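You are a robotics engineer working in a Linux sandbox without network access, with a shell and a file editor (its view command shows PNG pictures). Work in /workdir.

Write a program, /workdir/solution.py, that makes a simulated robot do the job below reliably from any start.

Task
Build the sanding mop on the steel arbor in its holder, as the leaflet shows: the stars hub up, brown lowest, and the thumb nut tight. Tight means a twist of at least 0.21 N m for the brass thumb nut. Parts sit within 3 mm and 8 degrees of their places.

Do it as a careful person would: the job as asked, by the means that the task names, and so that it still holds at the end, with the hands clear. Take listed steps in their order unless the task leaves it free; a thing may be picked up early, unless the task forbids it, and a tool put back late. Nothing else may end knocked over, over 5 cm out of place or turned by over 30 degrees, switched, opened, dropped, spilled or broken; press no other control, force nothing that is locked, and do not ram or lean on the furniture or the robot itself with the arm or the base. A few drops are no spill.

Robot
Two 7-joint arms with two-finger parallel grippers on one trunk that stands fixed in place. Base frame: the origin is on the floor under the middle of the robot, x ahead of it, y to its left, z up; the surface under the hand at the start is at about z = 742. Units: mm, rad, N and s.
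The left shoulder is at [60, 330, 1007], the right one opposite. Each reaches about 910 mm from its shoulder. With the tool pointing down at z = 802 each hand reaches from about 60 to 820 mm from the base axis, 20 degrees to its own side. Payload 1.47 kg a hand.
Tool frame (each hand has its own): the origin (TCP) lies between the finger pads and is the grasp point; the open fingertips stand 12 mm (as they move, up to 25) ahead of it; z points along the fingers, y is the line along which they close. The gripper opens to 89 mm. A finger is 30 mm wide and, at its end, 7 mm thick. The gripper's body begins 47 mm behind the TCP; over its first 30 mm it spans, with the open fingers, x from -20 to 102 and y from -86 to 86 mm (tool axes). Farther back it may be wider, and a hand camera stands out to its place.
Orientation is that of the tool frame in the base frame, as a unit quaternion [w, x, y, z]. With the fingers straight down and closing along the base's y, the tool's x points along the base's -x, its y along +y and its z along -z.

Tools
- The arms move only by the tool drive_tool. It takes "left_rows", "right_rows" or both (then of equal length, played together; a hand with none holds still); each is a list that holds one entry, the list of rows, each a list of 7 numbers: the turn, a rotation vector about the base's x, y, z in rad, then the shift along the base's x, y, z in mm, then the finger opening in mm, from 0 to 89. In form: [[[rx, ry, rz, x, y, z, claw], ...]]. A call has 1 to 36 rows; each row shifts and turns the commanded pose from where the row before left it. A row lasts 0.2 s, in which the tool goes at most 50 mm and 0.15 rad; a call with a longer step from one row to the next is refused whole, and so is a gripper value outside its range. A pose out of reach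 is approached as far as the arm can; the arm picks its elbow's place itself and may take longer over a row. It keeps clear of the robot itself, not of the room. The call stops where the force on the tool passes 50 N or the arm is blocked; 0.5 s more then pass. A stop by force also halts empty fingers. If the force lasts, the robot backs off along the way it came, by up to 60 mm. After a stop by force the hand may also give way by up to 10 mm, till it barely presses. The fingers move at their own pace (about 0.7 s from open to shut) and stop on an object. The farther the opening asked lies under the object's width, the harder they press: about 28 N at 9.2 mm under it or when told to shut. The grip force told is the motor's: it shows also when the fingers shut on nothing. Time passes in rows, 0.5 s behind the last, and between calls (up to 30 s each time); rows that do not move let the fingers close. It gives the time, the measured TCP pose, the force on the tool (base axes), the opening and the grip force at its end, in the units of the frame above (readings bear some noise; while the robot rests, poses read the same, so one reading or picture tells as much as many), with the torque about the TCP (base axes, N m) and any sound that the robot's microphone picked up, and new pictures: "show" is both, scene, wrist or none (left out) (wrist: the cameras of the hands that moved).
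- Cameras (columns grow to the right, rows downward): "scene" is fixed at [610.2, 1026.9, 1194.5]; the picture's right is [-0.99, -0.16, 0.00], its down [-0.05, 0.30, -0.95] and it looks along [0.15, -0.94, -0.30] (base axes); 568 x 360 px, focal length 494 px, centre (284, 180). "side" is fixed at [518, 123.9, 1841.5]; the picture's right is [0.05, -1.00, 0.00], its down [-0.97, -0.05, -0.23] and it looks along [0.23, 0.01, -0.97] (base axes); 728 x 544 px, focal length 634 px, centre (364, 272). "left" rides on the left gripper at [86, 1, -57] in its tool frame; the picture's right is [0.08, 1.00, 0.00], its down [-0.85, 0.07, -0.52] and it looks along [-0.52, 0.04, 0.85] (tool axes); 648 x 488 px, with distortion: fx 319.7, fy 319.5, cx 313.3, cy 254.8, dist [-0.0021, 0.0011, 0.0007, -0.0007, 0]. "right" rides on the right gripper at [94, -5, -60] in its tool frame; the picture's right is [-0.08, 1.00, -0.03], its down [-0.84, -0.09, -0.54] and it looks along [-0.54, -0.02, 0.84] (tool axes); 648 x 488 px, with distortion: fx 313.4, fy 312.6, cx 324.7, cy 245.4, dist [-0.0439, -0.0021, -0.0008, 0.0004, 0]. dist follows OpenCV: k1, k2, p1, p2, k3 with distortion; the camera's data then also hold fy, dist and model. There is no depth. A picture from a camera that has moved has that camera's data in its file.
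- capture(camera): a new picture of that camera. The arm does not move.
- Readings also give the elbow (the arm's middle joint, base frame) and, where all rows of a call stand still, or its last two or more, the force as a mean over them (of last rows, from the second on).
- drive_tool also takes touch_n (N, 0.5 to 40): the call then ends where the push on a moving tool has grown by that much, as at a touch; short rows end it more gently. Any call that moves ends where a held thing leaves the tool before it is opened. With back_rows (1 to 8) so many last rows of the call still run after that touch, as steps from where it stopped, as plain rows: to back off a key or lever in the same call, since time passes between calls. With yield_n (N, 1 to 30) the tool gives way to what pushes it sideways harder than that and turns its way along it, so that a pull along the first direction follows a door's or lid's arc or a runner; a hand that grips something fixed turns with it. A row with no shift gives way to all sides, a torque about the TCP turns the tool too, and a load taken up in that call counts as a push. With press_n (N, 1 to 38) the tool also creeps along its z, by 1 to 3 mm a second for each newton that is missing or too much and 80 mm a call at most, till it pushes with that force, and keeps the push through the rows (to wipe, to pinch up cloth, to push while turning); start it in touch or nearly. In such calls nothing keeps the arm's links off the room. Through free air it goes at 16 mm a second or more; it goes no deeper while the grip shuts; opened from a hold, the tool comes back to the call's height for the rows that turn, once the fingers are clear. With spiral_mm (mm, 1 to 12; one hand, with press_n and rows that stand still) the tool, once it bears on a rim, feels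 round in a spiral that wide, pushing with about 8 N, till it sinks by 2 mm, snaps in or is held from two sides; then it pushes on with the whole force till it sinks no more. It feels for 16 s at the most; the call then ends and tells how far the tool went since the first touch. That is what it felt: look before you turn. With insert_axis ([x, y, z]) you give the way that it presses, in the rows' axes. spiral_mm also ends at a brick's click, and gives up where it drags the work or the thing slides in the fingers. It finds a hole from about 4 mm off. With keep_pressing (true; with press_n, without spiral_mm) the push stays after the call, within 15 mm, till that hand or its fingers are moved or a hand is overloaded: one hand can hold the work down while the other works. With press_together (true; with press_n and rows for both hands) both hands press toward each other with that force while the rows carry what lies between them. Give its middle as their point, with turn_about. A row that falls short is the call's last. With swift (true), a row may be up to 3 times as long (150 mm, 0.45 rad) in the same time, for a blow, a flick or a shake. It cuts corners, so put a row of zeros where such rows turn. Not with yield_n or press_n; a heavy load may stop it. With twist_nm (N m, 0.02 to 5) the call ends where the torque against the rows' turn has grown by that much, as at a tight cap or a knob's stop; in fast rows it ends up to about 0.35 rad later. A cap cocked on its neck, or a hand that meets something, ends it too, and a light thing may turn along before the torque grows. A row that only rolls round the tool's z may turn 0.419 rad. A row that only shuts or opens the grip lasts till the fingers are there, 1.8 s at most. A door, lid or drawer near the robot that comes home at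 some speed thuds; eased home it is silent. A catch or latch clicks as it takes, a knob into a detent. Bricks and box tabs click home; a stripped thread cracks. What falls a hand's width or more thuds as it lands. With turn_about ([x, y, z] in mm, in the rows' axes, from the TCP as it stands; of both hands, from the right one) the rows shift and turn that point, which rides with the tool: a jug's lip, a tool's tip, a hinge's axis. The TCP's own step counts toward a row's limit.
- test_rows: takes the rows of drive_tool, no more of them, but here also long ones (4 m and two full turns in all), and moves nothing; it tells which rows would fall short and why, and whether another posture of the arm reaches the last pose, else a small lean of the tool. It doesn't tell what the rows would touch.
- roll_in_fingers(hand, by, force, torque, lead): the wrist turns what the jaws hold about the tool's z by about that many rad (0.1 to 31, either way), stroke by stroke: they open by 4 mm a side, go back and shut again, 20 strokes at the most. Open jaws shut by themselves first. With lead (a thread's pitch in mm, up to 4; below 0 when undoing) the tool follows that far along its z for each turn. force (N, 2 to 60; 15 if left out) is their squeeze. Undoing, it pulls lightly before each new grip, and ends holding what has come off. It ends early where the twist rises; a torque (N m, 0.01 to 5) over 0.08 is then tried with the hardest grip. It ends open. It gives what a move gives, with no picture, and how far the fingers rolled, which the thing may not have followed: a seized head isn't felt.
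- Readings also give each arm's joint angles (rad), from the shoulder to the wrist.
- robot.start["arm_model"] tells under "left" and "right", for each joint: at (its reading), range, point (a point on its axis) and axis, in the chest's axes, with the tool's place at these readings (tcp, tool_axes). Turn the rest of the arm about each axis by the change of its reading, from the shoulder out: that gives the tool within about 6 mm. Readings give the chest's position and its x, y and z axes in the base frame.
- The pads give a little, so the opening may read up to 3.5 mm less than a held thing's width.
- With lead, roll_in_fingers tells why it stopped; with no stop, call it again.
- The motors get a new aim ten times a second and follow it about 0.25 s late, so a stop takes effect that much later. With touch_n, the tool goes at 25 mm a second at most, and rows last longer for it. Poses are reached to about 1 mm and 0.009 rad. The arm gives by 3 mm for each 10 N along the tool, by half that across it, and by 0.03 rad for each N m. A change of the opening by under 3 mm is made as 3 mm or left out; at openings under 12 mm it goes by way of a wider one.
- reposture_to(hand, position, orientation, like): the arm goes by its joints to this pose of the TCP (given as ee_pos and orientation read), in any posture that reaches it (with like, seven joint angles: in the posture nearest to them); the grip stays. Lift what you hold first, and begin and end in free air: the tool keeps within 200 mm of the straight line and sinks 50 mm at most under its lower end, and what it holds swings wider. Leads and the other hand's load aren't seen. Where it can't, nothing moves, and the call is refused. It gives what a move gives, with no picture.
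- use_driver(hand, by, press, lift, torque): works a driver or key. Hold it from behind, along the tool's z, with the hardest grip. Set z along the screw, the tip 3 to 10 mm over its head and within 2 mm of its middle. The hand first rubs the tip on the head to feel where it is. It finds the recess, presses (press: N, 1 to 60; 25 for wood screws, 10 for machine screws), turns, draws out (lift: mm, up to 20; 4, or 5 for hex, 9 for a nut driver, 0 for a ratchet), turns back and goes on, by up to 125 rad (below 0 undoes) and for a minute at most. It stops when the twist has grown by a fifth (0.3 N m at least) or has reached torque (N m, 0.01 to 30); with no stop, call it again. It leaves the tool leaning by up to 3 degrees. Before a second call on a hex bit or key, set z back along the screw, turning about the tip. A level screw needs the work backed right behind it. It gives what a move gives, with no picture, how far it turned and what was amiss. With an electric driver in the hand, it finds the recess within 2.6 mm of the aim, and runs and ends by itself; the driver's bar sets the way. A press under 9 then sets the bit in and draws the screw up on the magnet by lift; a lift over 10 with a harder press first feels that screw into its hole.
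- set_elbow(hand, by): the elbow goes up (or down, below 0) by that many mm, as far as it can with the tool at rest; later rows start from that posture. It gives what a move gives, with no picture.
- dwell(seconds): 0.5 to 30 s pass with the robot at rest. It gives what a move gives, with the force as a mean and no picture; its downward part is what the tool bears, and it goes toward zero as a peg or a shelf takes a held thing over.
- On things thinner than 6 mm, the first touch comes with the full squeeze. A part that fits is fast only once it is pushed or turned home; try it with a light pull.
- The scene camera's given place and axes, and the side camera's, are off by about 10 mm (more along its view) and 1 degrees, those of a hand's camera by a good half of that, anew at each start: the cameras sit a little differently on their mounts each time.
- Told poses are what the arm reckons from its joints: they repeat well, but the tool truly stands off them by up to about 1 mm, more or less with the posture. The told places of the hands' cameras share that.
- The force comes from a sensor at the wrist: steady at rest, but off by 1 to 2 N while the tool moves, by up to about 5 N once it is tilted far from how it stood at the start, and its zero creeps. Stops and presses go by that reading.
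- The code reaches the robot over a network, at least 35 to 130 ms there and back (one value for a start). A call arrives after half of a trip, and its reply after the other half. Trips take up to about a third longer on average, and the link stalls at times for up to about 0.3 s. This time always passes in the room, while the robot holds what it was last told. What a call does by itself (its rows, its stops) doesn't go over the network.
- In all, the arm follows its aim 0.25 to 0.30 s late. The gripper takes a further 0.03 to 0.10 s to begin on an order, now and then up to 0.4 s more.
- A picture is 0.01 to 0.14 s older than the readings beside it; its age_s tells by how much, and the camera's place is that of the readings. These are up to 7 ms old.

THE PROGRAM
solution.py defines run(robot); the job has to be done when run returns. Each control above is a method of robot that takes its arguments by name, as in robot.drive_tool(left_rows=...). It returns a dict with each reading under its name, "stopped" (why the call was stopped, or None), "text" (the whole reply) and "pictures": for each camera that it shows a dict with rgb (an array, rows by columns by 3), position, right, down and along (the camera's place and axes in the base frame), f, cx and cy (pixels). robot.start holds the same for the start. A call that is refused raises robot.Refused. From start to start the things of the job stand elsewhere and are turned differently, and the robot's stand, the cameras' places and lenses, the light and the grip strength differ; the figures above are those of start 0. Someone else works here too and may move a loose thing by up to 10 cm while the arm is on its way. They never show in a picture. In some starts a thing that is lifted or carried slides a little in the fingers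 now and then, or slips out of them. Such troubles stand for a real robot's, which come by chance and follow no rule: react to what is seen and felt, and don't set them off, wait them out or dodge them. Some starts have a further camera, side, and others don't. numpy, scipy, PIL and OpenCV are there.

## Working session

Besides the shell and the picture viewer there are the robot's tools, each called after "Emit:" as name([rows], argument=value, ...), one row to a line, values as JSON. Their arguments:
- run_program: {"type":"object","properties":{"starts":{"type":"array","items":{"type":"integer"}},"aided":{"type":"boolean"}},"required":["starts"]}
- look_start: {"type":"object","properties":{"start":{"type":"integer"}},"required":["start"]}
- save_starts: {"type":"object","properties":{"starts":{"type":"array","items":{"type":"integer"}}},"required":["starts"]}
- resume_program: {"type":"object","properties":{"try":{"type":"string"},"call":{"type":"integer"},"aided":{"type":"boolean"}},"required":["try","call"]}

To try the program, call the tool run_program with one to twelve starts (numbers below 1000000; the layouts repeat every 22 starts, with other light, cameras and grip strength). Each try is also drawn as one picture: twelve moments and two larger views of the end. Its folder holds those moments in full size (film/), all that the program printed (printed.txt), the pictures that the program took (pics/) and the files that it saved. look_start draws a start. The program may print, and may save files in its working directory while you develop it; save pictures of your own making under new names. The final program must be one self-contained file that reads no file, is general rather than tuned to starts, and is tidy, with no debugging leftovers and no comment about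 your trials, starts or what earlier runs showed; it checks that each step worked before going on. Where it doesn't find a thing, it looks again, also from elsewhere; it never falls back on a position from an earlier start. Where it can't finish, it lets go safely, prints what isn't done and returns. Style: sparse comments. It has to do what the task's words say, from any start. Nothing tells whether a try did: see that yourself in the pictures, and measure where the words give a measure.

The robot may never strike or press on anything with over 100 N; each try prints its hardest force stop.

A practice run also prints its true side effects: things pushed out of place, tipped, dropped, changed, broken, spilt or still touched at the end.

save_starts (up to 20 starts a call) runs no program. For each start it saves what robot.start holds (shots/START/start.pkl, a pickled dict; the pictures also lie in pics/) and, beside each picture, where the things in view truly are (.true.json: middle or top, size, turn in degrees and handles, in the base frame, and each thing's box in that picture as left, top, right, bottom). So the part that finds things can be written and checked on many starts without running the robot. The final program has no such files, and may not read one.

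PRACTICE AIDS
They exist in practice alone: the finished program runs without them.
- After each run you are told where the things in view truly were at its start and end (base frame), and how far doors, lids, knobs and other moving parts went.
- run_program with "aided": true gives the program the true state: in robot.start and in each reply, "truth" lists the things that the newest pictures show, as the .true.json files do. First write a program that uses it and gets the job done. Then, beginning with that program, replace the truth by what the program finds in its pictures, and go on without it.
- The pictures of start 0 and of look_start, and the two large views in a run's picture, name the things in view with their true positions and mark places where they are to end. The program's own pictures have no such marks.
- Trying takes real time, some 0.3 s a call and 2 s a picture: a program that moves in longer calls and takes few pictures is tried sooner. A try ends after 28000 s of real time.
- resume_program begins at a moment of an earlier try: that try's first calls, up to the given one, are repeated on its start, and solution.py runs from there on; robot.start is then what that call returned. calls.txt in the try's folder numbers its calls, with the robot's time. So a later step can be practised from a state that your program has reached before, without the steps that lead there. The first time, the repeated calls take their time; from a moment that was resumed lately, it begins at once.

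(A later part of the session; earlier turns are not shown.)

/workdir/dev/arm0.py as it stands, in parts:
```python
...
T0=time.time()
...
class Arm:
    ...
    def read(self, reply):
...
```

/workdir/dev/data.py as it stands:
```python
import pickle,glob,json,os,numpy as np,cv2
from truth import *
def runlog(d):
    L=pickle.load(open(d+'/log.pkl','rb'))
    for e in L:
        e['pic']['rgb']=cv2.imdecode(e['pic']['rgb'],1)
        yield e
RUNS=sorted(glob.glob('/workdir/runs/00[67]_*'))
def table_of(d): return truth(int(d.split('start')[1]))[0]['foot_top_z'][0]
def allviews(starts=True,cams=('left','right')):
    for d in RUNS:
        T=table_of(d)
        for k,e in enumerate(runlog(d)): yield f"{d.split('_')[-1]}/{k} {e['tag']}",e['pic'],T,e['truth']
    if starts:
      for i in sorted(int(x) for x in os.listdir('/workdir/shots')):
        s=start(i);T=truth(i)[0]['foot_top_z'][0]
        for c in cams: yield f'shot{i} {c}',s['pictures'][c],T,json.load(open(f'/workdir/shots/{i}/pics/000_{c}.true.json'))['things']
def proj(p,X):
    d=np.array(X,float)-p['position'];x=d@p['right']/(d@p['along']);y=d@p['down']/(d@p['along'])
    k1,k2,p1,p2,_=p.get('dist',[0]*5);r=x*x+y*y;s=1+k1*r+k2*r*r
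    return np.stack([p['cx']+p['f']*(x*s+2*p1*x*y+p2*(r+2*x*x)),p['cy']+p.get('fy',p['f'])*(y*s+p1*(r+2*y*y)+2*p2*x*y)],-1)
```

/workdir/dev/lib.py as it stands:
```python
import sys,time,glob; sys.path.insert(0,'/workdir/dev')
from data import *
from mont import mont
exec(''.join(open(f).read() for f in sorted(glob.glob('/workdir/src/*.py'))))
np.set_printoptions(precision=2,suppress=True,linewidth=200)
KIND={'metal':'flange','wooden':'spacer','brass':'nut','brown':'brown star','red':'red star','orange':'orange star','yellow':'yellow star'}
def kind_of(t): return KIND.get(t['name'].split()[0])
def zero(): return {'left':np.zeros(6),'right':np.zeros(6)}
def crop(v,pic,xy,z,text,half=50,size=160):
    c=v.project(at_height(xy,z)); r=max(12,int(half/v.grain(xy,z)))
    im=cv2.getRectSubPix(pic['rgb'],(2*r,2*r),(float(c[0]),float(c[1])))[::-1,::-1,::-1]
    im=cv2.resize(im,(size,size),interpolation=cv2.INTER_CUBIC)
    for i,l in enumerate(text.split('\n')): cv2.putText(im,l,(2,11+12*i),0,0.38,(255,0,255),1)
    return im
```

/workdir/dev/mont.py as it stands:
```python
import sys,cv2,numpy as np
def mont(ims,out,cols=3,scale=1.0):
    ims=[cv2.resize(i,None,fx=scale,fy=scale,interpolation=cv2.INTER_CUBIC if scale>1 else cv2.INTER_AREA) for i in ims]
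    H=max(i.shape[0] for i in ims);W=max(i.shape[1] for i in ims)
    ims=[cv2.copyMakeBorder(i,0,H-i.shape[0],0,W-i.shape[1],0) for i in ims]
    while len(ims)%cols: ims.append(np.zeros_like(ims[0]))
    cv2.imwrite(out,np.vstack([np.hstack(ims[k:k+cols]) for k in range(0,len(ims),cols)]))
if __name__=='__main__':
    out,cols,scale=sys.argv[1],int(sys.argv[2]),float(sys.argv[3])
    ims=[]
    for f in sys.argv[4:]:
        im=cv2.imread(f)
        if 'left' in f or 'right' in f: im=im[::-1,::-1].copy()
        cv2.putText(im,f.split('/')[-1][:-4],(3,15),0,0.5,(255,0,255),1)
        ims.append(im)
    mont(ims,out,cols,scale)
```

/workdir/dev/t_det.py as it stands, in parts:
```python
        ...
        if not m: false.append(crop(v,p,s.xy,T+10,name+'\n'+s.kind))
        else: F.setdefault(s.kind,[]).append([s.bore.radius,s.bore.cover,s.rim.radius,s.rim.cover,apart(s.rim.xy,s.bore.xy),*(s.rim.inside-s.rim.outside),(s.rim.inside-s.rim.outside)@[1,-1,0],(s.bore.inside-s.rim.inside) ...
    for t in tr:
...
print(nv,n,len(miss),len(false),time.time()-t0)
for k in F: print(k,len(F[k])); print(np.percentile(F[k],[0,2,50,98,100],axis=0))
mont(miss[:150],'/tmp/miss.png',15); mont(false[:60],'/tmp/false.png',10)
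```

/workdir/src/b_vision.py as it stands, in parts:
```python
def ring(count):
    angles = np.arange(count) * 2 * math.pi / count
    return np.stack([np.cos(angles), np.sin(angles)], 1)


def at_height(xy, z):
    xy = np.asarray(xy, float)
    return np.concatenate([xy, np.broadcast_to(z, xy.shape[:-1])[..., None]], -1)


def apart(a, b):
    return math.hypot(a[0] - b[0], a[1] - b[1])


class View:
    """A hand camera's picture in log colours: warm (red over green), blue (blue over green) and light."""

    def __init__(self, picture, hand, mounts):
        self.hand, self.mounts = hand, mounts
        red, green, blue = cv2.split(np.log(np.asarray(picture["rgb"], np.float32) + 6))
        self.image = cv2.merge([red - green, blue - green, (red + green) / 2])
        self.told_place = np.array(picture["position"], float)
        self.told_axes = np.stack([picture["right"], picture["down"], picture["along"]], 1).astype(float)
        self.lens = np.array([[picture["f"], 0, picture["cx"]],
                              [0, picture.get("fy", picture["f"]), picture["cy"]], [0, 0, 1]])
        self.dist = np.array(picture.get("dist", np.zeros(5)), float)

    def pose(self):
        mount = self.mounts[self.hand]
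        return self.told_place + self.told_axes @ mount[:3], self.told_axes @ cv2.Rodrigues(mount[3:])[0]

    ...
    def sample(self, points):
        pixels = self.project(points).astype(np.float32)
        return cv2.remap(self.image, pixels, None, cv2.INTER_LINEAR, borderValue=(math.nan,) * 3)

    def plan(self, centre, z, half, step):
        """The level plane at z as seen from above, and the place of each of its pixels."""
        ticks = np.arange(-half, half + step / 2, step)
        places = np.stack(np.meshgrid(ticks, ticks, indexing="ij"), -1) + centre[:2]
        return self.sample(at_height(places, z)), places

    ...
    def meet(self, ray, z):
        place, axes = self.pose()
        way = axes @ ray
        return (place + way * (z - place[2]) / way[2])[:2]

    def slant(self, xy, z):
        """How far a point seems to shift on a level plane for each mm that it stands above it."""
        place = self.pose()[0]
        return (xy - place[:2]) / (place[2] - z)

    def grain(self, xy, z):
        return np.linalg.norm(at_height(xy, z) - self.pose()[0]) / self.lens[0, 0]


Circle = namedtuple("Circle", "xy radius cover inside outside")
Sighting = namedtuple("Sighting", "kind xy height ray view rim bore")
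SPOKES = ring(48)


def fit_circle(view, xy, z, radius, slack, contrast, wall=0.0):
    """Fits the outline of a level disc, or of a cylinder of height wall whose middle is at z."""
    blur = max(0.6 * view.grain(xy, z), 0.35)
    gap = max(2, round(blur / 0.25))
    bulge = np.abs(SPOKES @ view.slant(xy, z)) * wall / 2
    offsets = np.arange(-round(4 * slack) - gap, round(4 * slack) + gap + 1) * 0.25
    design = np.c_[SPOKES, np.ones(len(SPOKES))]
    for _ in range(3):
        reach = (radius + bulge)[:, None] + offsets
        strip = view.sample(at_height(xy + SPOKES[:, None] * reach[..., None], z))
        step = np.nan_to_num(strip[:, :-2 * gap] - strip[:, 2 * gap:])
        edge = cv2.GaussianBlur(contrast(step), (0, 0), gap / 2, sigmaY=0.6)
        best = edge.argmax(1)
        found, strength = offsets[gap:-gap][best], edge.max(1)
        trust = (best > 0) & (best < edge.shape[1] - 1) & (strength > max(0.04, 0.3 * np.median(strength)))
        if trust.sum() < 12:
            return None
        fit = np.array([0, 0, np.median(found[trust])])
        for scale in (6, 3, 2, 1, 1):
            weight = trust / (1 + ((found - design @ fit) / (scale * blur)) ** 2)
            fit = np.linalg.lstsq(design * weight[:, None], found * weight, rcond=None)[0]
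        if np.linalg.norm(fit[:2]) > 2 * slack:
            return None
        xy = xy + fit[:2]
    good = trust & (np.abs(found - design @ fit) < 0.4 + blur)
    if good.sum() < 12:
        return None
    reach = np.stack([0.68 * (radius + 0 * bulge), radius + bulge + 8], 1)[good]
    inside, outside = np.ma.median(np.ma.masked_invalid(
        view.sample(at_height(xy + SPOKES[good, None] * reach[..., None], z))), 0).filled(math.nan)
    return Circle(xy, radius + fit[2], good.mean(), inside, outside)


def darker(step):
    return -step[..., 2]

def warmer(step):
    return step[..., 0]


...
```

View /tmp/miss.png

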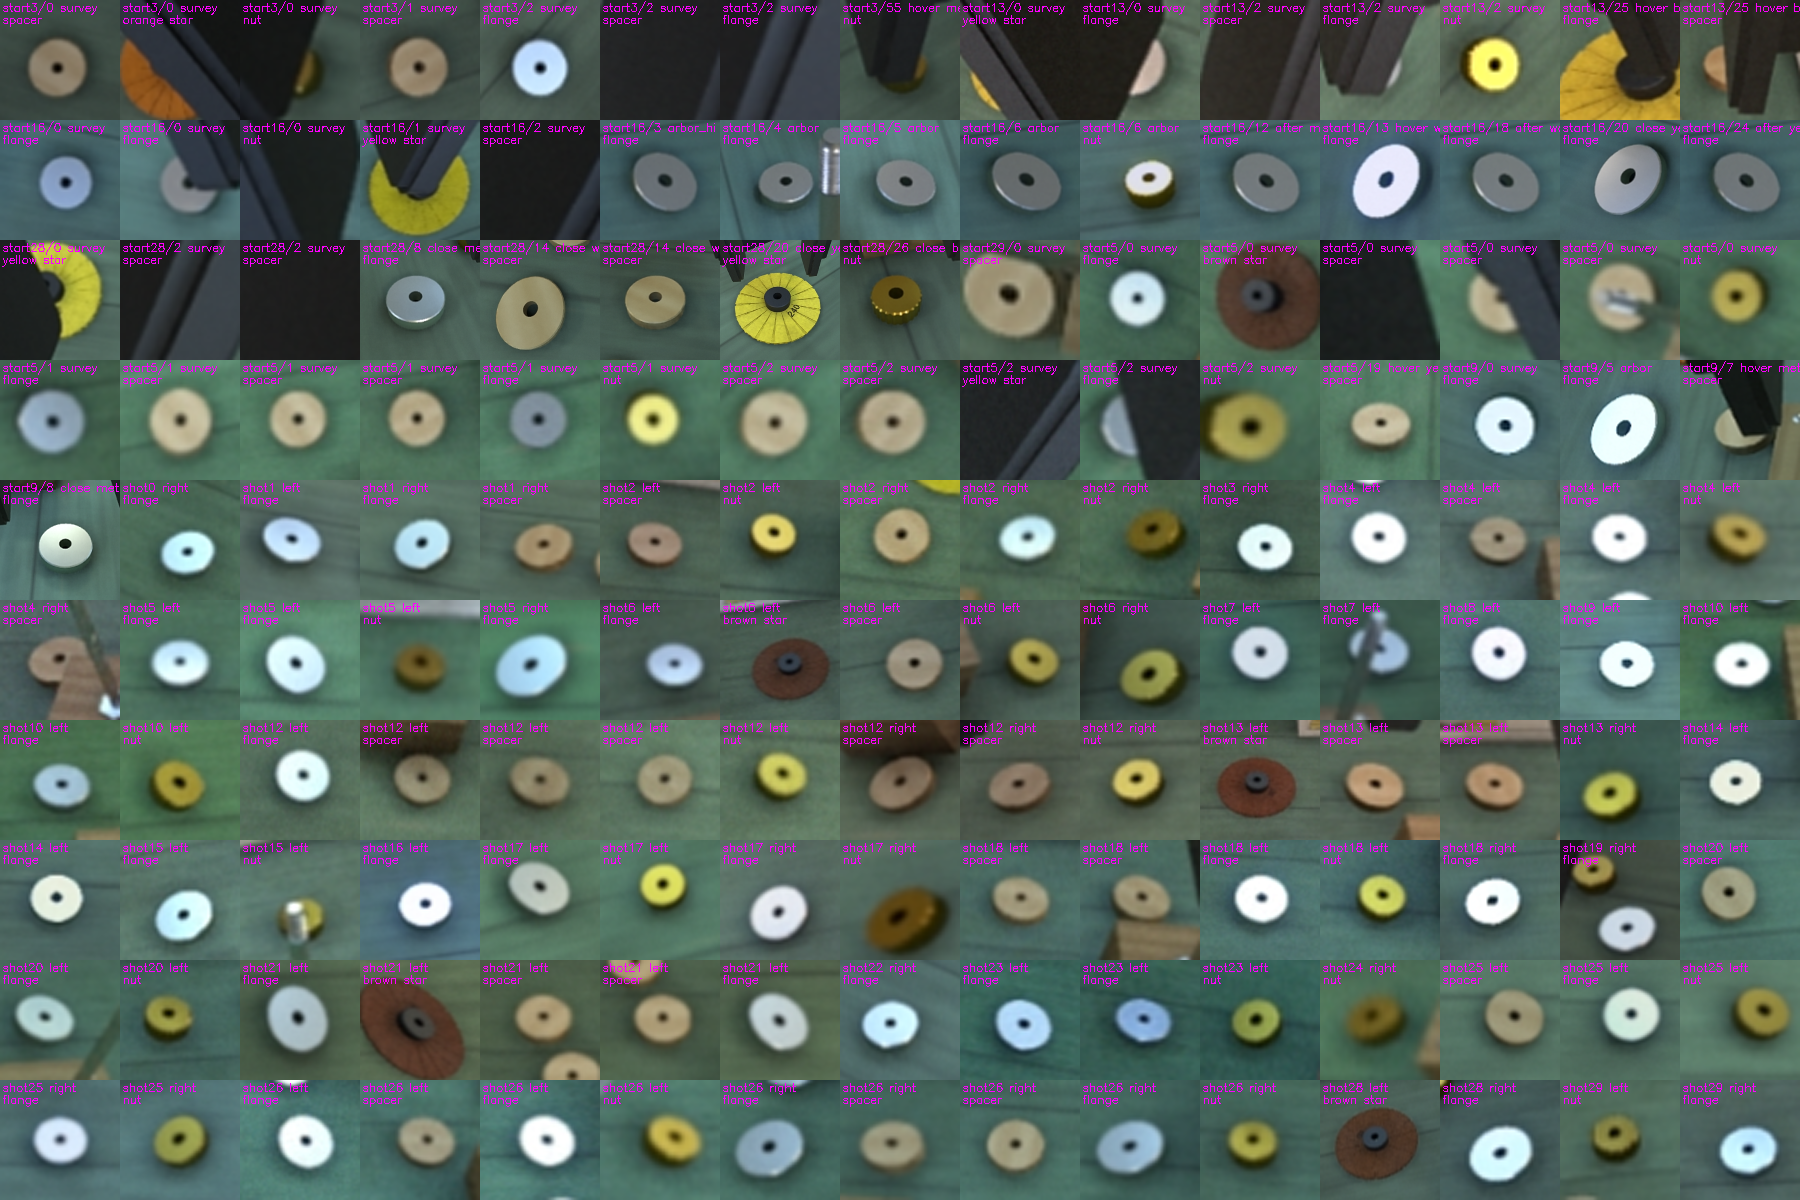

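View /tmp/false.png

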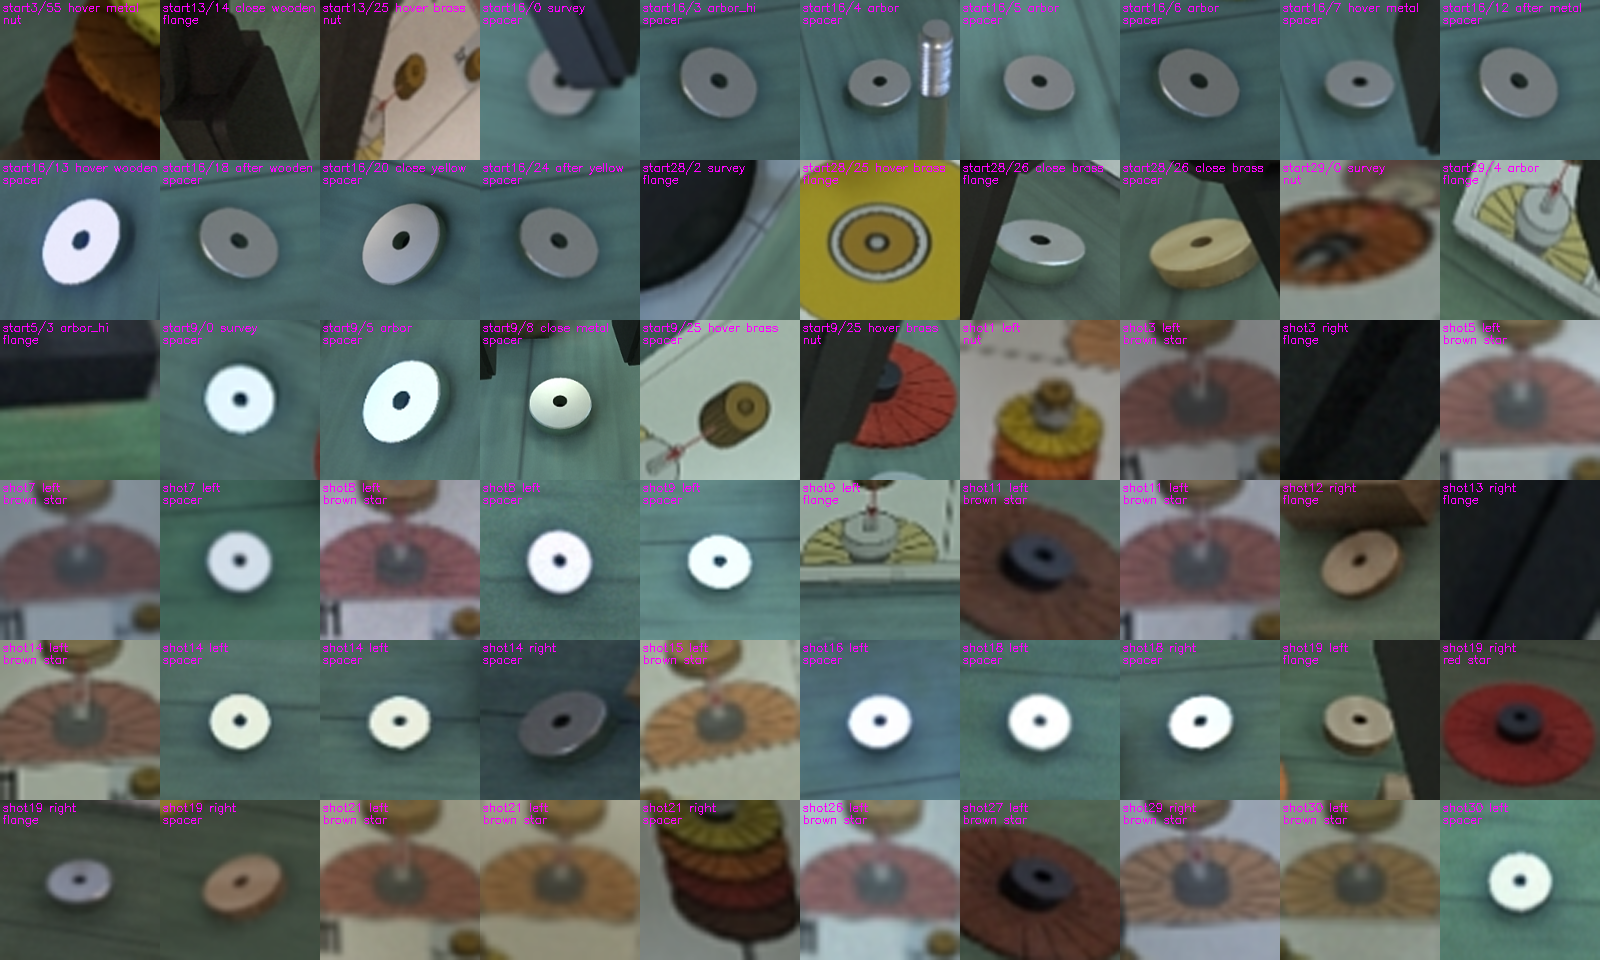

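```bash
cd /workdir && python3 - <<'EOF'
s=open('/workdir/src/b_vision.py').read()
s=s[:s.index('Circle = namedtuple')]
s=s.replace('''"""A hand camera's picture in log colours: warm (red over green), blue (blue over green) and light."""''','''"""A hand camera's picture. mounts holds each camera's shift and turn from where it is told to be."""''')
s=s.replace('''        red, green, blue = cv2.split(np.log(np.asarray(picture["rgb"], np.float32) + 6))
        self.image = cv2.merge([red - green, blue - green, (red + green) / 2])
''','''        self.image = np.asarray(picture["rgb"], np.float32) + 6
''')
s+='''Circle = namedtuple("Circle", "xy radius cover inside outside")
SPOKES = ring(48)


def tones(rgb):
    """Log colours: warm (red over green), blue (blue over green) and light."""
    return np.log(rgb) @ np.float32([[1, 0, 0.5], [-1, -1, 0.5], [0, 1, 0]])


def darker(step):
    return -step[..., :2].mean(-1)


def different(step):
    return np.linalg.norm(step - 0.6 * step.mean(-1, keepdims=True), axis=-1)


def blacker(step):
    return 0.7 * step[..., 2] - step[..., 0]


def fit_circle(view, xy, z, radius, slack, contrast, wall=0.0):
    """Fits the outline of a level disc, or of a cylinder of height wall whose middle is at z."""
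    blur = max(0.6 * view.grain(xy, z), 0.35)
    gap = max(2, round(blur / 0.25))
    bulge = np.abs(SPOKES @ view.slant(xy, z)) * wall / 2
    offsets = np.arange(-round(4 * slack) - gap, round(4 * slack) + gap + 1) * 0.25
    design = np.c_[SPOKES, np.ones(len(SPOKES))]
    for _ in range(3):
        reach = (radius + bulge)[:, None] + offsets
        strip = view.sample(at_height(xy + SPOKES[:, None] * reach[..., None], z))
        if np.isnan(strip).mean() > 0.6:
            return None
        step = np.nan_to_num(strip[:, :-2 * gap] - strip[:, 2 * gap:]) / np.nanmean(strip)
        edge = cv2.GaussianBlur(contrast(step), (0, 0), gap / 2, sigmaY=0.6)
        best = edge.argmax(1)
        found, strength = offsets[gap:-gap][best], edge.max(1)
        trust = (best > 0) & (best < edge.shape[1] - 1) & (strength > max(0.03, 0.3 * np.median(strength)))
        if trust.sum() < 12:
            return None
        fit = np.array([0, 0, np.median(found[trust])])
        for scale in (6, 3, 2, 1, 1):
            weight = trust / (1 + ((found - design @ fit) / (scale * blur)) ** 2)
            fit = np.linalg.lstsq(design * weight[:, None], found * weight, rcond=None)[0]
        if np.linalg.norm(fit[:2]) > 2 * slack:
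            return None
        xy = xy + fit[:2]
    good = trust & (np.abs(found - design @ fit) < 0.4 + blur)
    if good.sum() < 12:
        return None
    reach = np.stack([np.full_like(bulge, 0.62 * radius), radius + bulge + 8], 1)[good]
    colours = view.sample(at_height(xy + SPOKES[good, None] * reach[..., None], z))
    inside, outside = np.ma.median(np.ma.masked_invalid(tones(colours)), 0).filled(math.nan)
    return Circle(xy, radius + fit[2], good.mean(), inside, outside)


def bench_tones(image):
    pixels = tones(cv2.blur(image, (5, 5))[::4, ::4].reshape(-1, 3))
    pixels = pixels[pixels[:, 2] > math.log(40)]
    return np.median(pixels[pixels[:, 0] <= np.percentile(pixels[:, 0], 45)], 0)


def annulus(inner, outer, step):
    ticks = np.arange(-math.ceil(outer / step), math.ceil(outer / step) + 1) * step
    r = np.hypot(*np.meshgrid(ticks, ticks))
    mask = ((r >= inner) & (r <= outer)).astype(np.float32)
    return mask / mask.sum()


def peaks(score, least, window, most):
    top = cv2.dilate(score, np.ones((window, window), np.uint8))
    found = np.argwhere((score == top) & (score > least))
    return sorted(map(tuple, found), key=lambda cell: -score[cell])[:most]
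'''
s=s.replace('''        self.told_place =''','''        self.bench = bench_tones(self.image)
        self.told_place =''')
s=s.replace('''    def grain(self''','''    def warmer(self, step):
        return step[..., 0] - math.exp(self.bench[0]) * step[..., 1]

    def grain(self''')
open('/workdir/src/b_vision.py','w').write(s)
EOF
cat > src/c_find.py <<'EOF'


# mark: the point that ray aims at, as a height above the part's underside.
Sighting = namedtuple("Sighting", "kind xy mark ray view rim bore")
# A star's tones less those of the bench round it.
STAR_TONES = dict(zip(STARS, [(0.6, -0.13, -0.3), (1.22, 0.0, -0.15), (0.8, -0.75, 0.35), (0.33, -0.95, 0.6)]))


def fit_middle(view, kind, xy, base, slack=2.4):
    """Fits a star's hub or another part's bore; also gives the circle's height above the part's underside."""
    shape = SHAPES[kind]
    if kind in STARS:
        mark = (shape.foot + shape.height) / 2
        return fit_circle(view, xy, base + mark, 13, slack + 1.5, blacker, shape.height - shape.foot), mark
    return fit_circle(view, xy, base + shape.height, 4.2, slack, darker), shape.height


def on_bench(view, rim):
    warm, blue, light = rim.outside - view.bench
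    return abs(warm) < 0.13 and abs(blue) < 0.16 and -0.9 < light < 0.4


def sight_star(view, xy, base):
    rim = fit_circle(view, xy, base + 1.5, 45, 10, view.warmer, 3)
    if rim is None or not 40 < rim.radius < 49.5 or rim.cover < 0.45:
        return None
    hub, mark = fit_middle(view, STARS[0], rim.xy, base)
    if hub is None or hub.cover < 0.5 or apart(hub.xy, rim.xy) > 4 or hub.inside[2] > rim.inside[2]:
        return None
    miss = {kind: np.linalg.norm((rim.inside - rim.outside - STAR_TONES[kind]) * [1, 0.4, 0.8]) for kind in STARS}
    kind = min(miss, key=miss.get)
    if not miss[kind] < 0.45:
        return None
    xy, mark = (rim.xy, 1.5) if rim.cover > 0.85 else (hub.xy, mark)
    return Sighting(kind, xy, mark, view.ray(at_height(xy, base + mark)), view, rim, hub)


def sight_small(view, xy, base):
    bore, mark = fit_middle(view, "flange", xy, base)
    if bore is None or bore.cover < 0.5 or not 2.8 < bore.radius < 5.8:
        return None
    rim = fit_circle(view, bore.xy, base + mark, 17.5, 5, different)
    if rim is None or rim.cover < 0.45 or apart(rim.xy, bore.xy) > 3 or bore.inside[2] > rim.inside[2] - 0.12:
        return None
    warm, blue, light = rim.inside - rim.outside
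    if rim.radius < 17.1:
        kind = "nut" if warm > 0.1 else None
    else:
        kind = None if light < 0.1 else "flange" if rim.inside[0] - rim.inside[1] < 0.16 else "spacer"
    if kind is None or abs(rim.radius / SHAPES[kind].radius - 1) > 0.13:
        return None
    ray, mark = view.ray(at_height(bore.xy, base + mark)), SHAPES[kind].height
    return Sighting(kind, view.meet(ray, base + mark), mark, ray, view, rim, bore)


def find_parts(view, base):
    """The parts that lie flat on the bench, whose top is at base."""
    step, middle = 1.5, view.meet(np.array([0, 0, 1.0]), base)
    image, places = view.plan(middle, base + 10, min(1.3 * (view.pose()[0][2] - base), 520), step)
    warm, blue, light = cv2.split(np.nan_to_num(tones(image) - view.bench))

    def mean(channel, inner, outer):
        return cv2.filter2D(channel, -1, annulus(inner, outer, step))

    tint = warm + 0.5 * np.abs(blue) + 0.2 * light
    discs = mean(warm, 19, 40) - 0.4 * mean(warm, 0, 11) - 0.6 * mean(warm, 51, 60)
    bores = (mean(light, 7, 13) - mean(light, 0, 3.3)) * (mean(tint, 7, 13) - mean(tint, 25, 31) > 0.05)
    found = []
    for sight, cells in ((sight_star, peaks(discs, 0.08, 41, 10)), (sight_small, peaks(bores, 0.1, 15, 40))):
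        for cell in cells:
            new = sight(view, places[cell], base)
            if new and on_bench(view, new.rim) and all(apart(new.xy, old.xy) > 15 for old in found):
                found.append(new)
    return found
EOF
cd dev && sed -i 's/(s.rim.inside-s.rim.outside)@\[1,-1,0\]/s.rim.inside@[1,-1,0]/; s/table_colour(v.image)/v.bench/; s/\[0,2,50,98,100\]/[0,2,50,98,100]/' t_det.py && python3 t_det.py
```

```text
265 1314 55 49 75.57088994979858
red star 151
[[10.69  0.5  41.83  0.5   0.06  0.94 -0.44 -0.38  0.74 -0.81 -0.04 -0.06 -0.28]
 [10.84  0.5  42.55  0.52  0.16  1.02 -0.42 -0.34  0.78 -0.67 -0.01 -0.04 -0.26]
 [12.46  1.   44.56  1.    0.91  1.21  0.06 -0.15  1.02 -0.37  0.02 -0.   -0.06]
 [13.48  1.   46.56  1.    2.57  1.38  0.3  -0.01  1.47 -0.19  0.06  0.03  0.13]
 [14.    1.   47.59  1.    3.25  1.43  0.4   0.02  1.55 -0.15  0.08  0.05  0.16]]
brown star 173
[[10.78  0.5  41.28  0.46  0.06  0.46 -0.36 -0.49  0.41 -0.87 -0.03 -0.06 -0.34]
 [11.3   0.61 41.65  0.51  0.1   0.51 -0.32 -0.47  0.44 -0.5  -0.01 -0.03 -0.27]
 [12.65  1.   44.11  0.92  1.03  0.59 -0.12 -0.31  0.59 -0.27  0.01 -0.   -0.06]
 [14.09  1.   47.33  1.    2.82  0.72  0.06 -0.16  0.79 -0.05  0.05  0.02  0.13]
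 [14.8   1.   47.86  1.    3.33  0.76  0.09 -0.15  0.82 -0.01  0.07  0.03  0.17]]
yellow star 161
[[10.49  0.58 42.52  0.52  0.04  0.2  -1.43  0.35  0.75 -1.38 -0.05 -0.05 -0.31]
 [10.77  0.71 43.19  0.62  0.11  0.22 -1.4   0.37  0.87 -1.3  -0.03 -0.04 -0.23]
 [12.51  1.   44.9   1.    0.72  0.33 -0.93  0.57  1.11 -1.16  0.01 -0.   -0.04]
 [13.42  1.   47.01  1.    1.73  0.44 -0.65  0.69  1.42 -0.87  0.04  0.02  0.12]
 [14.02  1.   48.15  1.    2.44  0.47 -0.56  0.71  1.52 -0.8   0.06  0.04  0.17]]
spacer 544
[[ 2.85  0.56 18.59  0.5   0.01  0.18 -0.34  0.37  0.16 -2.26 -0.04 -0.08 -0.55]
 [ 3.11  0.94 19.04  0.62  0.1   0.24 -0.27  0.44  0.17 -1.8  -0.02 -0.04 -0.29]
 [ 3.84  1.   19.86  1.    0.5   0.32 -0.11  0.64  0.28 -0.91  0.01  0.01 -0.15]
 [ 4.43  1.   21.2   1.    1.05  0.45  0.05  0.81  0.52 -0.43  0.08  0.04  0.04]
 [ 4.6   1.   21.49  1.    1.64  0.5   0.07  0.87  0.59 -0.24  0.13  0.07  0.12]]
flange 366
[[ 2.95  0.56 17.22  0.54  0.02  0.03 -0.13  0.25 -0.49 -2.59 -0.08 -0.03 -0.39]
 [ 3.06  0.91 18.05  0.65  0.09  0.05 -0.05  0.32 -0.37 -2.12 -0.05 -0.01 -0.33]
 [ 3.73  1.   18.89  1.    0.58  0.18  0.15  0.75 -0.16 -1.14 -0.    0.02 -0.14]
 [ 4.38  1.   19.9   1.    1.37  0.34  0.31  1.16  0.12 -0.46  0.04  0.1   0.03]
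 [ 4.46  1.   20.58  1.    1.66  0.45  0.41  1.27  0.16 -0.34  0.07  0.13  0.08]]
orange star 156
[[10.55  0.5  42.07  0.52  0.08  0.6  -1.38  0.1   0.85 -1.21 -0.02 -0.06 -0.26]
 [10.96  0.54 42.87  0.56  0.16  0.66 -1.24  0.12  0.98 -1.05 -0.01 -0.03 -0.22]
 [12.41  1.   44.66  1.    0.91  0.8  -0.64  0.32  1.34 -0.83  0.02 -0.   -0.07]
 [13.52  1.   47.92  1.    2.58  0.96 -0.31  0.48  1.85 -0.62  0.07  0.04  0.09]
 [13.92  1.   48.61  1.    3.59  0.98 -0.26  0.5   1.97 -0.57  0.1   0.06  0.11]]
nut 220
[[ 2.91  0.52 13.89  0.48  0.04  0.15 -1.25 -0.27 -0.03 -2.67 -0.06 -0.05 -0.26]
 [ 3.02  0.85 14.07  0.6   0.11  0.21 -1.1  -0.09  0.49 -2.24 -0.03 -0.02 -0.24]
 [ 3.85  1.   14.64  1.    0.62  0.36 -0.62  0.43  0.84 -1.26  0.01  0.01 -0.07]
 [ 4.47  1.   15.56  1.    1.72  0.52 -0.31  1.02  1.4  -0.44  0.05  0.05  0.08]
 [ 4.75  1.   16.06  1.    2.61  0.59  0.1   1.12  1.56 -0.38  0.08  0.11  0.16]]
```

View /tmp/miss.png

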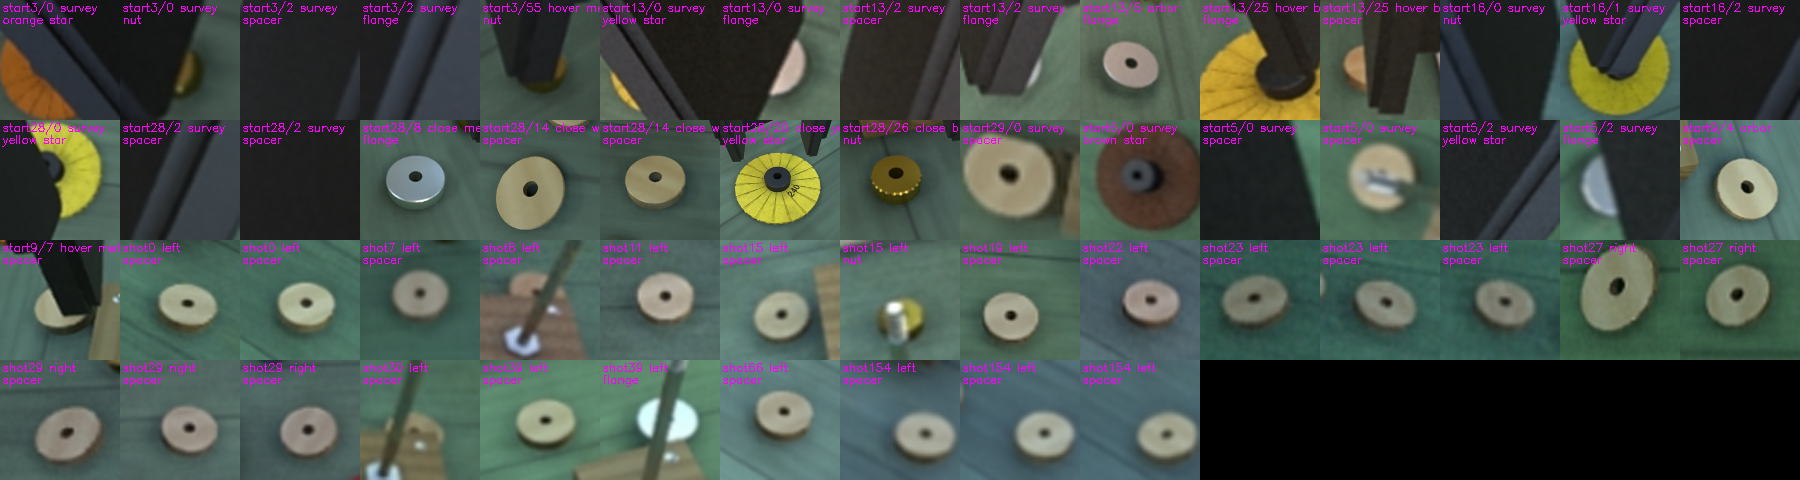

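View /tmp/false.png

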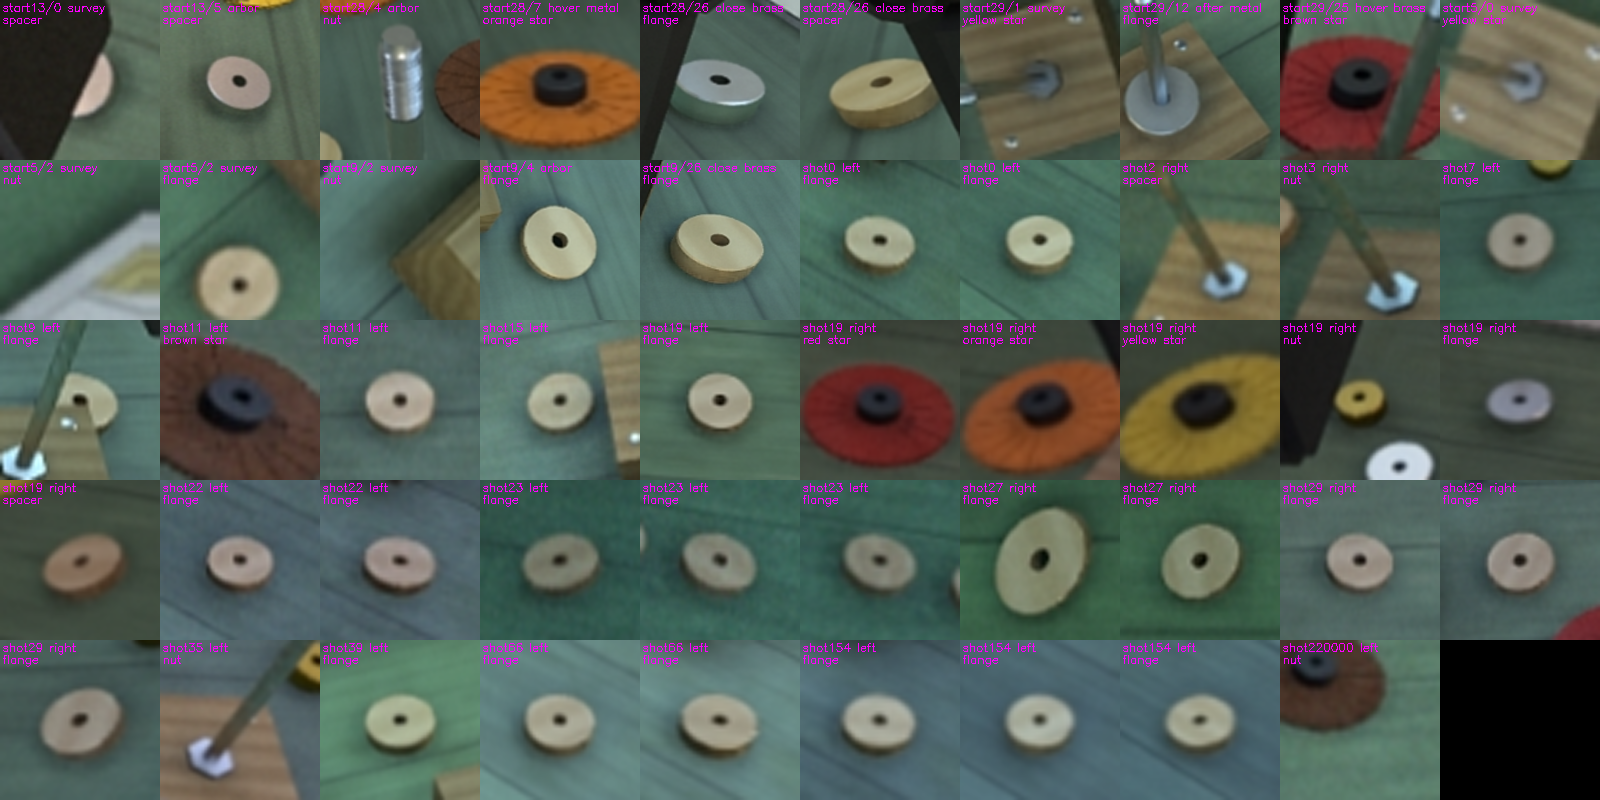

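```bash
cd /workdir/dev && cat > t_ba.py <<'EOF'
from lib import *
def family(k): return 'washer' if k in('flange','spacer') else k
def cluster(S,T,tol):
    G=[]
    for s in sorted(S,key=lambda s:s.view.grain(s.xy,T)):
        xy=s.view.meet(s.ray,T+s.mark)
        c=[g for g in G if family(g[1][0].kind)==family(s.kind) and apart(g[0],xy)<tol]
        if c: min(c,key=lambda g:apart(g[0],xy))[1].append(s)
        else: G.append((xy,[s]))
    return [g for g in G if len(g[1])>1]
def ba(S,M,T0,sT,tol):
    G=cluster(S,T0,tol)
    flat=[s for g in G for s in g[1]]; idx=np.array([i for i,g in enumerate(G) for s in g[1]])
    P=np.array([s.view.told_place for s in flat]);A=np.array([s.view.told_axes for s in flat]);R=np.array([s.ray for s in flat]);H=np.array([s.mark for s in flat])
    sig=np.hypot(0.4,0.0012*np.linalg.norm(R,axis=1)); R=R/np.linalg.norm(R,axis=1)[:,None]
    def res(x):
        way=np.einsum('nij,nj->ni',A,Rot.from_rotvec(x[3:6]).apply(R)); pl=P+A@x[:3]
        d=at_height(x[7:].reshape(-1,2)[idx],x[6]+H)-pl
        e=np.cross(d,way)/sig[:,None]
        e=e/(1+(e**2).sum(1,keepdims=True)/4)**0.25
        return np.r_[e.ravel(),x[:3]/[6,6,10],x[3:6]/0.012,(x[6]-T0)/sT]
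    r=least_squares(res,np.r_[M['left'],T0,np.ravel([g[0] for g in G])],x_scale='jac')
    M['left']=r.x[:6]
    return r.x[6],np.sqrt(np.mean(r.fun[:-7]**2)*1.5),len(G),len(flat),np.sqrt(np.diag(np.linalg.inv(r.jac.T@r.jac)))[:7]
if __name__=='__main__':
  MM={}
  for d in RUNS:
    T=table_of(d); L=list(runlog(d)); M=zero()
    V=[View(e['pic'],'left',M) for e in L]
    S=[s for v in V[:3] for s in find_parts(v,742)]
    print(d[-8:],T); o=ba(S,M,742,7,30); print(' survey',M['left']*[1,1,1,1e3,1e3,1e3],np.array(o[:4]),o[4]*[1,1,1,1e3,1e3,1e3,1])
    S=[s for v in V[:7] for s in find_parts(v,o[0])]
    o=ba(S,M,742,7,20); print(' +arbor',M['left']*[1,1,1,1e3,1e3,1e3],np.array(o[:4]),o[4]*[1,1,1,1e3,1e3,1e3,1])
    o=ba(S,M,T,0.3,8); print(' +touch',M['left']*[1,1,1,1e3,1e3,1e3],np.array(o[:4]),o[4]*[1,1,1,1e3,1e3,1e3,1])
    MM[d]=M['left'].copy()
    out={}
    for e,v in zip(L,V):
        w=e['tag'].split()
        if w[0] in('hover','close','grip'):
            k=KIND[w[1]]; t=min([t for t in e['truth'] if kind_of(t)==k],key=lambda t:apart(t['centre'],e['pos']))
            if w[0]=='grip':
                c,_=fit_middle(v,k,e['pos'][:2],T); xy=None if c is None else c.xy
            else:
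                c=[s for s in find_parts(v,T) if apart(s.xy,t['centre'])<10]; xy=c[0].xy if c else None
            out.setdefault(w[0],[]).append(k[:2]+(' none' if xy is None else '%5.1f%5.1f'%tuple((e['axes'].T@np.r_[xy-t['centre'][:2],0])[:2])))
    for k in out: print('  ',k.ljust(6),' | '.join(out[k]))
  pickle.dump(MM,open('/workdir/dev/mounts.pkl','wb'))
EOF
time python3 t_ba.py
```

```text
6_start3 743.0
 survey [-0.51 -1.07  2.54 -1.49 -5.61 -0.46] [741.93   0.44  10.    25.  ] [4.36 5.41 6.85 3.89 1.72 8.37 5.95]
 +arbor [ 1.51  4.76  6.7  -1.76 -5.28  2.74] [744.09   0.53  10.    54.  ] [0.37 0.73 0.62 1.4  0.9  0.79 0.63]
 +touch [ 1.41  3.86  7.45 -3.2  -5.04  2.7 ] [743.18   0.55  10.    54.  ] [0.36 0.47 0.41 1.09 0.89 0.79 0.27]
   hover  fl -0.8  0.9 | br -0.7  0.8 | sp -0.7 -0.5 | re -0.4  0.1 | sp -0.5 -0.6 | or -1.3  1.3 | sp -0.5 -0.3 | ye -0.7  0.7 | fl -0.7  0.3 | nu  0.3  0.2
   close  fl -1.1  0.8 | br -2.0  1.9 | sp -0.9  0.1 | re -1.9  1.0 | sp -0.3 -0.5 | or -1.9  1.0 | sp -0.9  0.2 | ye -1.8  1.5 | fl -0.8  0.9 | nu  0.0  0.7
   grip   fl -0.9  0.9 | br -2.2  1.1 | sp -0.8  0.6 | re -1.9  1.1 | sp -0.9  0.8 | or -2.1  1.3 | sp -0.9  0.7 | ye -1.5  1.0 | fl -0.3  1.8 | nu -0.5  1.7
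_start13 746.0
 survey [-2.79 -0.54  1.41  2.4   3.98  5.16] [742.51   0.28   9.    25.  ] [4.34 5.42 6.77 3.57 1.51 8.36 5.95]
 +arbor [-7.63  1.56  1.43 -0.46  4.83 -3.52] [745.99   0.39  10.    60.  ] [0.29 0.63 0.53 1.25 0.73 0.73 0.6 ]
 +touch [-7.63  1.58  1.42 -0.43  4.83 -3.52] [746.     0.39  10.    60.  ] [0.29 0.41 0.38 0.98 0.72 0.73 0.27]
   hover  fl -0.6 -0.4 | sp  0.4  0.4 | ye -1.2  1.3 | nu -0.1  0.3
   close  fl -0.5 -0.1 | sp  0.5  0.5 | ye -1.9  1.1 | nu -0.3  0.2
   grip   fl  0.1  0.3 | sp -0.8  0.7 | ye -1.4  0.5 | nu -0.1  0.4
_start16 738.0
 survey [ 3.89  0.3  -1.66 -7.5  -4.46 -8.49] [740.63   0.22   9.    22.  ] [4.35 5.47 6.73 4.47 1.81 8.4  6.01]
 +arbor [ 5.57 -1.15 -2.22 -7.34 -3.66 -4.59] [739.96   0.37  10.    56.  ] [0.32 0.71 0.64 1.4  0.81 0.79 0.66]
 +touch [ 5.43 -2.71 -0.86 -9.93 -3.58 -4.97] [738.3    0.43  10.    56.  ] [0.32 0.43 0.42 1.05 0.81 0.78 0.27]
   hover  fl -0.5  0.2 | sp  0.1 -0.3 | ye -0.8 -0.2 | nu -0.5  0.4
   close  fl -0.6  0.4 | sp -0.2 -0.2 | ye -1.7  0.1 | nu -0.8  0.2
   grip   fl -1.2  0.4 | sp -0.4 -0.2 | ye -1.7  0.5 | nu -0.7  0.6
_start28 745.0
 survey [-1.95 -4.46 11.33  5.79  1.6   3.66] [747.62   0.22  10.    24.  ] [4.38 5.39 6.94 4.53 2.07 8.37 5.95]
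 +arbor [-2.03  0.03 16.98  6.48  1.29  2.  ] [746.17   0.33  10.    53.  ] [0.35 0.73 0.63 1.37 0.91 0.75 0.67]
 +touch [-2.15 -0.9  17.75  5.03  1.69  1.84] [745.19   0.36  10.    53.  ] [0.35 0.44 0.4  1.04 0.88 0.75 0.27]
   hover  fl  0.1  0.1 | sp -0.3  0.4 | ye -0.2 -0.6 | nu -0.5 -0.1
   close  fl  0.4  0.5 | sp -0.3  0.5 | ye -1.1  0.1 | nu -0.3 -0.1
   grip   fl  0.3 -0.2 | sp  0.2  0.1 | ye -2.0  0.6 | nu  0.1 -0.1
_start29 733.0
 survey [-1.42  0.01 -1.45 -1.66  1.24  3.37] [741.49   0.23  10.    27.  ] [4.34 5.56 6.36 3.52 1.54 8.33 6.03]
 +arbor [-3.55 -2.81  1.74 -0.81  0.93 -0.07] [735.02   0.32  10.    56.  ] [0.27 0.71 0.71 1.52 0.68 0.69 0.69]
 +touch [-3.71 -4.41  3.32 -3.86  0.93  0.02] [733.28   0.39  10.    56.  ] [0.26 0.43 0.44 1.1  0.68 0.7  0.28]
   hover  fl -0.5 -0.6 | sp -0.2  0.2 | br -0.5  0.2 | nu  0.2  0.1
   close  fl -0.4 -0.3 | sp -0.1  0.4 | br  0.0  0.4 | nu  0.1  0.0
   grip   fl  0.2  0.2 | sp -0.4 -0.1 | br -0.9  0.6 | nu -0.3  0.3
7_start5 737.0
 survey [ 1.51  2.49 -3.72  2.83 -3.01 -2.93] [739.94   0.92   9.    23.  ] [4.33 5.47 6.62 3.81 1.69 8.42 6.02]
 +arbor [-1.02  2.21 -2.46  4.56 -0.99 -5.32] [737.58   0.53  10.    54.  ] [0.32 0.66 0.61 1.3  0.84 0.84 0.62]
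 +touch [-1.01  1.78 -2.09  3.87 -1.01 -5.42] [737.09   0.53  10.    54.  ] [0.32 0.44 0.42 1.04 0.84 0.84 0.27]
   hover  fl  0.2 -1.2 | sp -0.4 -0.2 | ye -0.5 -0.7 | nu -0.8 -0.4
   close  fl  0.2 -0.9 | sp -0.3 -0.2 | ye -1.7 -0.4 | nu  0.1 -1.1
   grip   fl  0.4 -0.7 | sp -0.2  0.6 | ye -1.2  0.2 | nu -0.7 -0.3
7_start9 749.0
 survey [ 0.44 -1.97  4.82  2.23  3.55 -0.97] [744.18   0.29  10.    26.  ] [4.37 5.57 6.34 3.51 1.63 8.29 5.98]
 +arbor [2.55 5.23 3.03 4.9  4.15 2.44] [750.77   0.38  10.    56.  ] [0.28 0.7  0.66 1.53 0.74 0.72 0.61]
 +touch [2.45 3.79 4.38 2.09 4.4  2.3 ] [749.32   0.45  10.    56.  ] [0.28 0.46 0.43 1.15 0.74 0.72 0.27]
   hover  fl  0.1 -0.4 | sp -0.6  0.1 | br -0.7 -0.5 | nu  0.0  0.2
   close  fl -0.0 -0.7 | sp -0.4  0.5 | br -1.6 -0.3 | nu  0.0  0.5
   grip   fl  0.2 -0.3 | sp  0.2  0.9 | br -1.1  0.5 | nu -0.0  0.5
real	0m35.306s
user	0m33.873s
sys	0m0.816s
```

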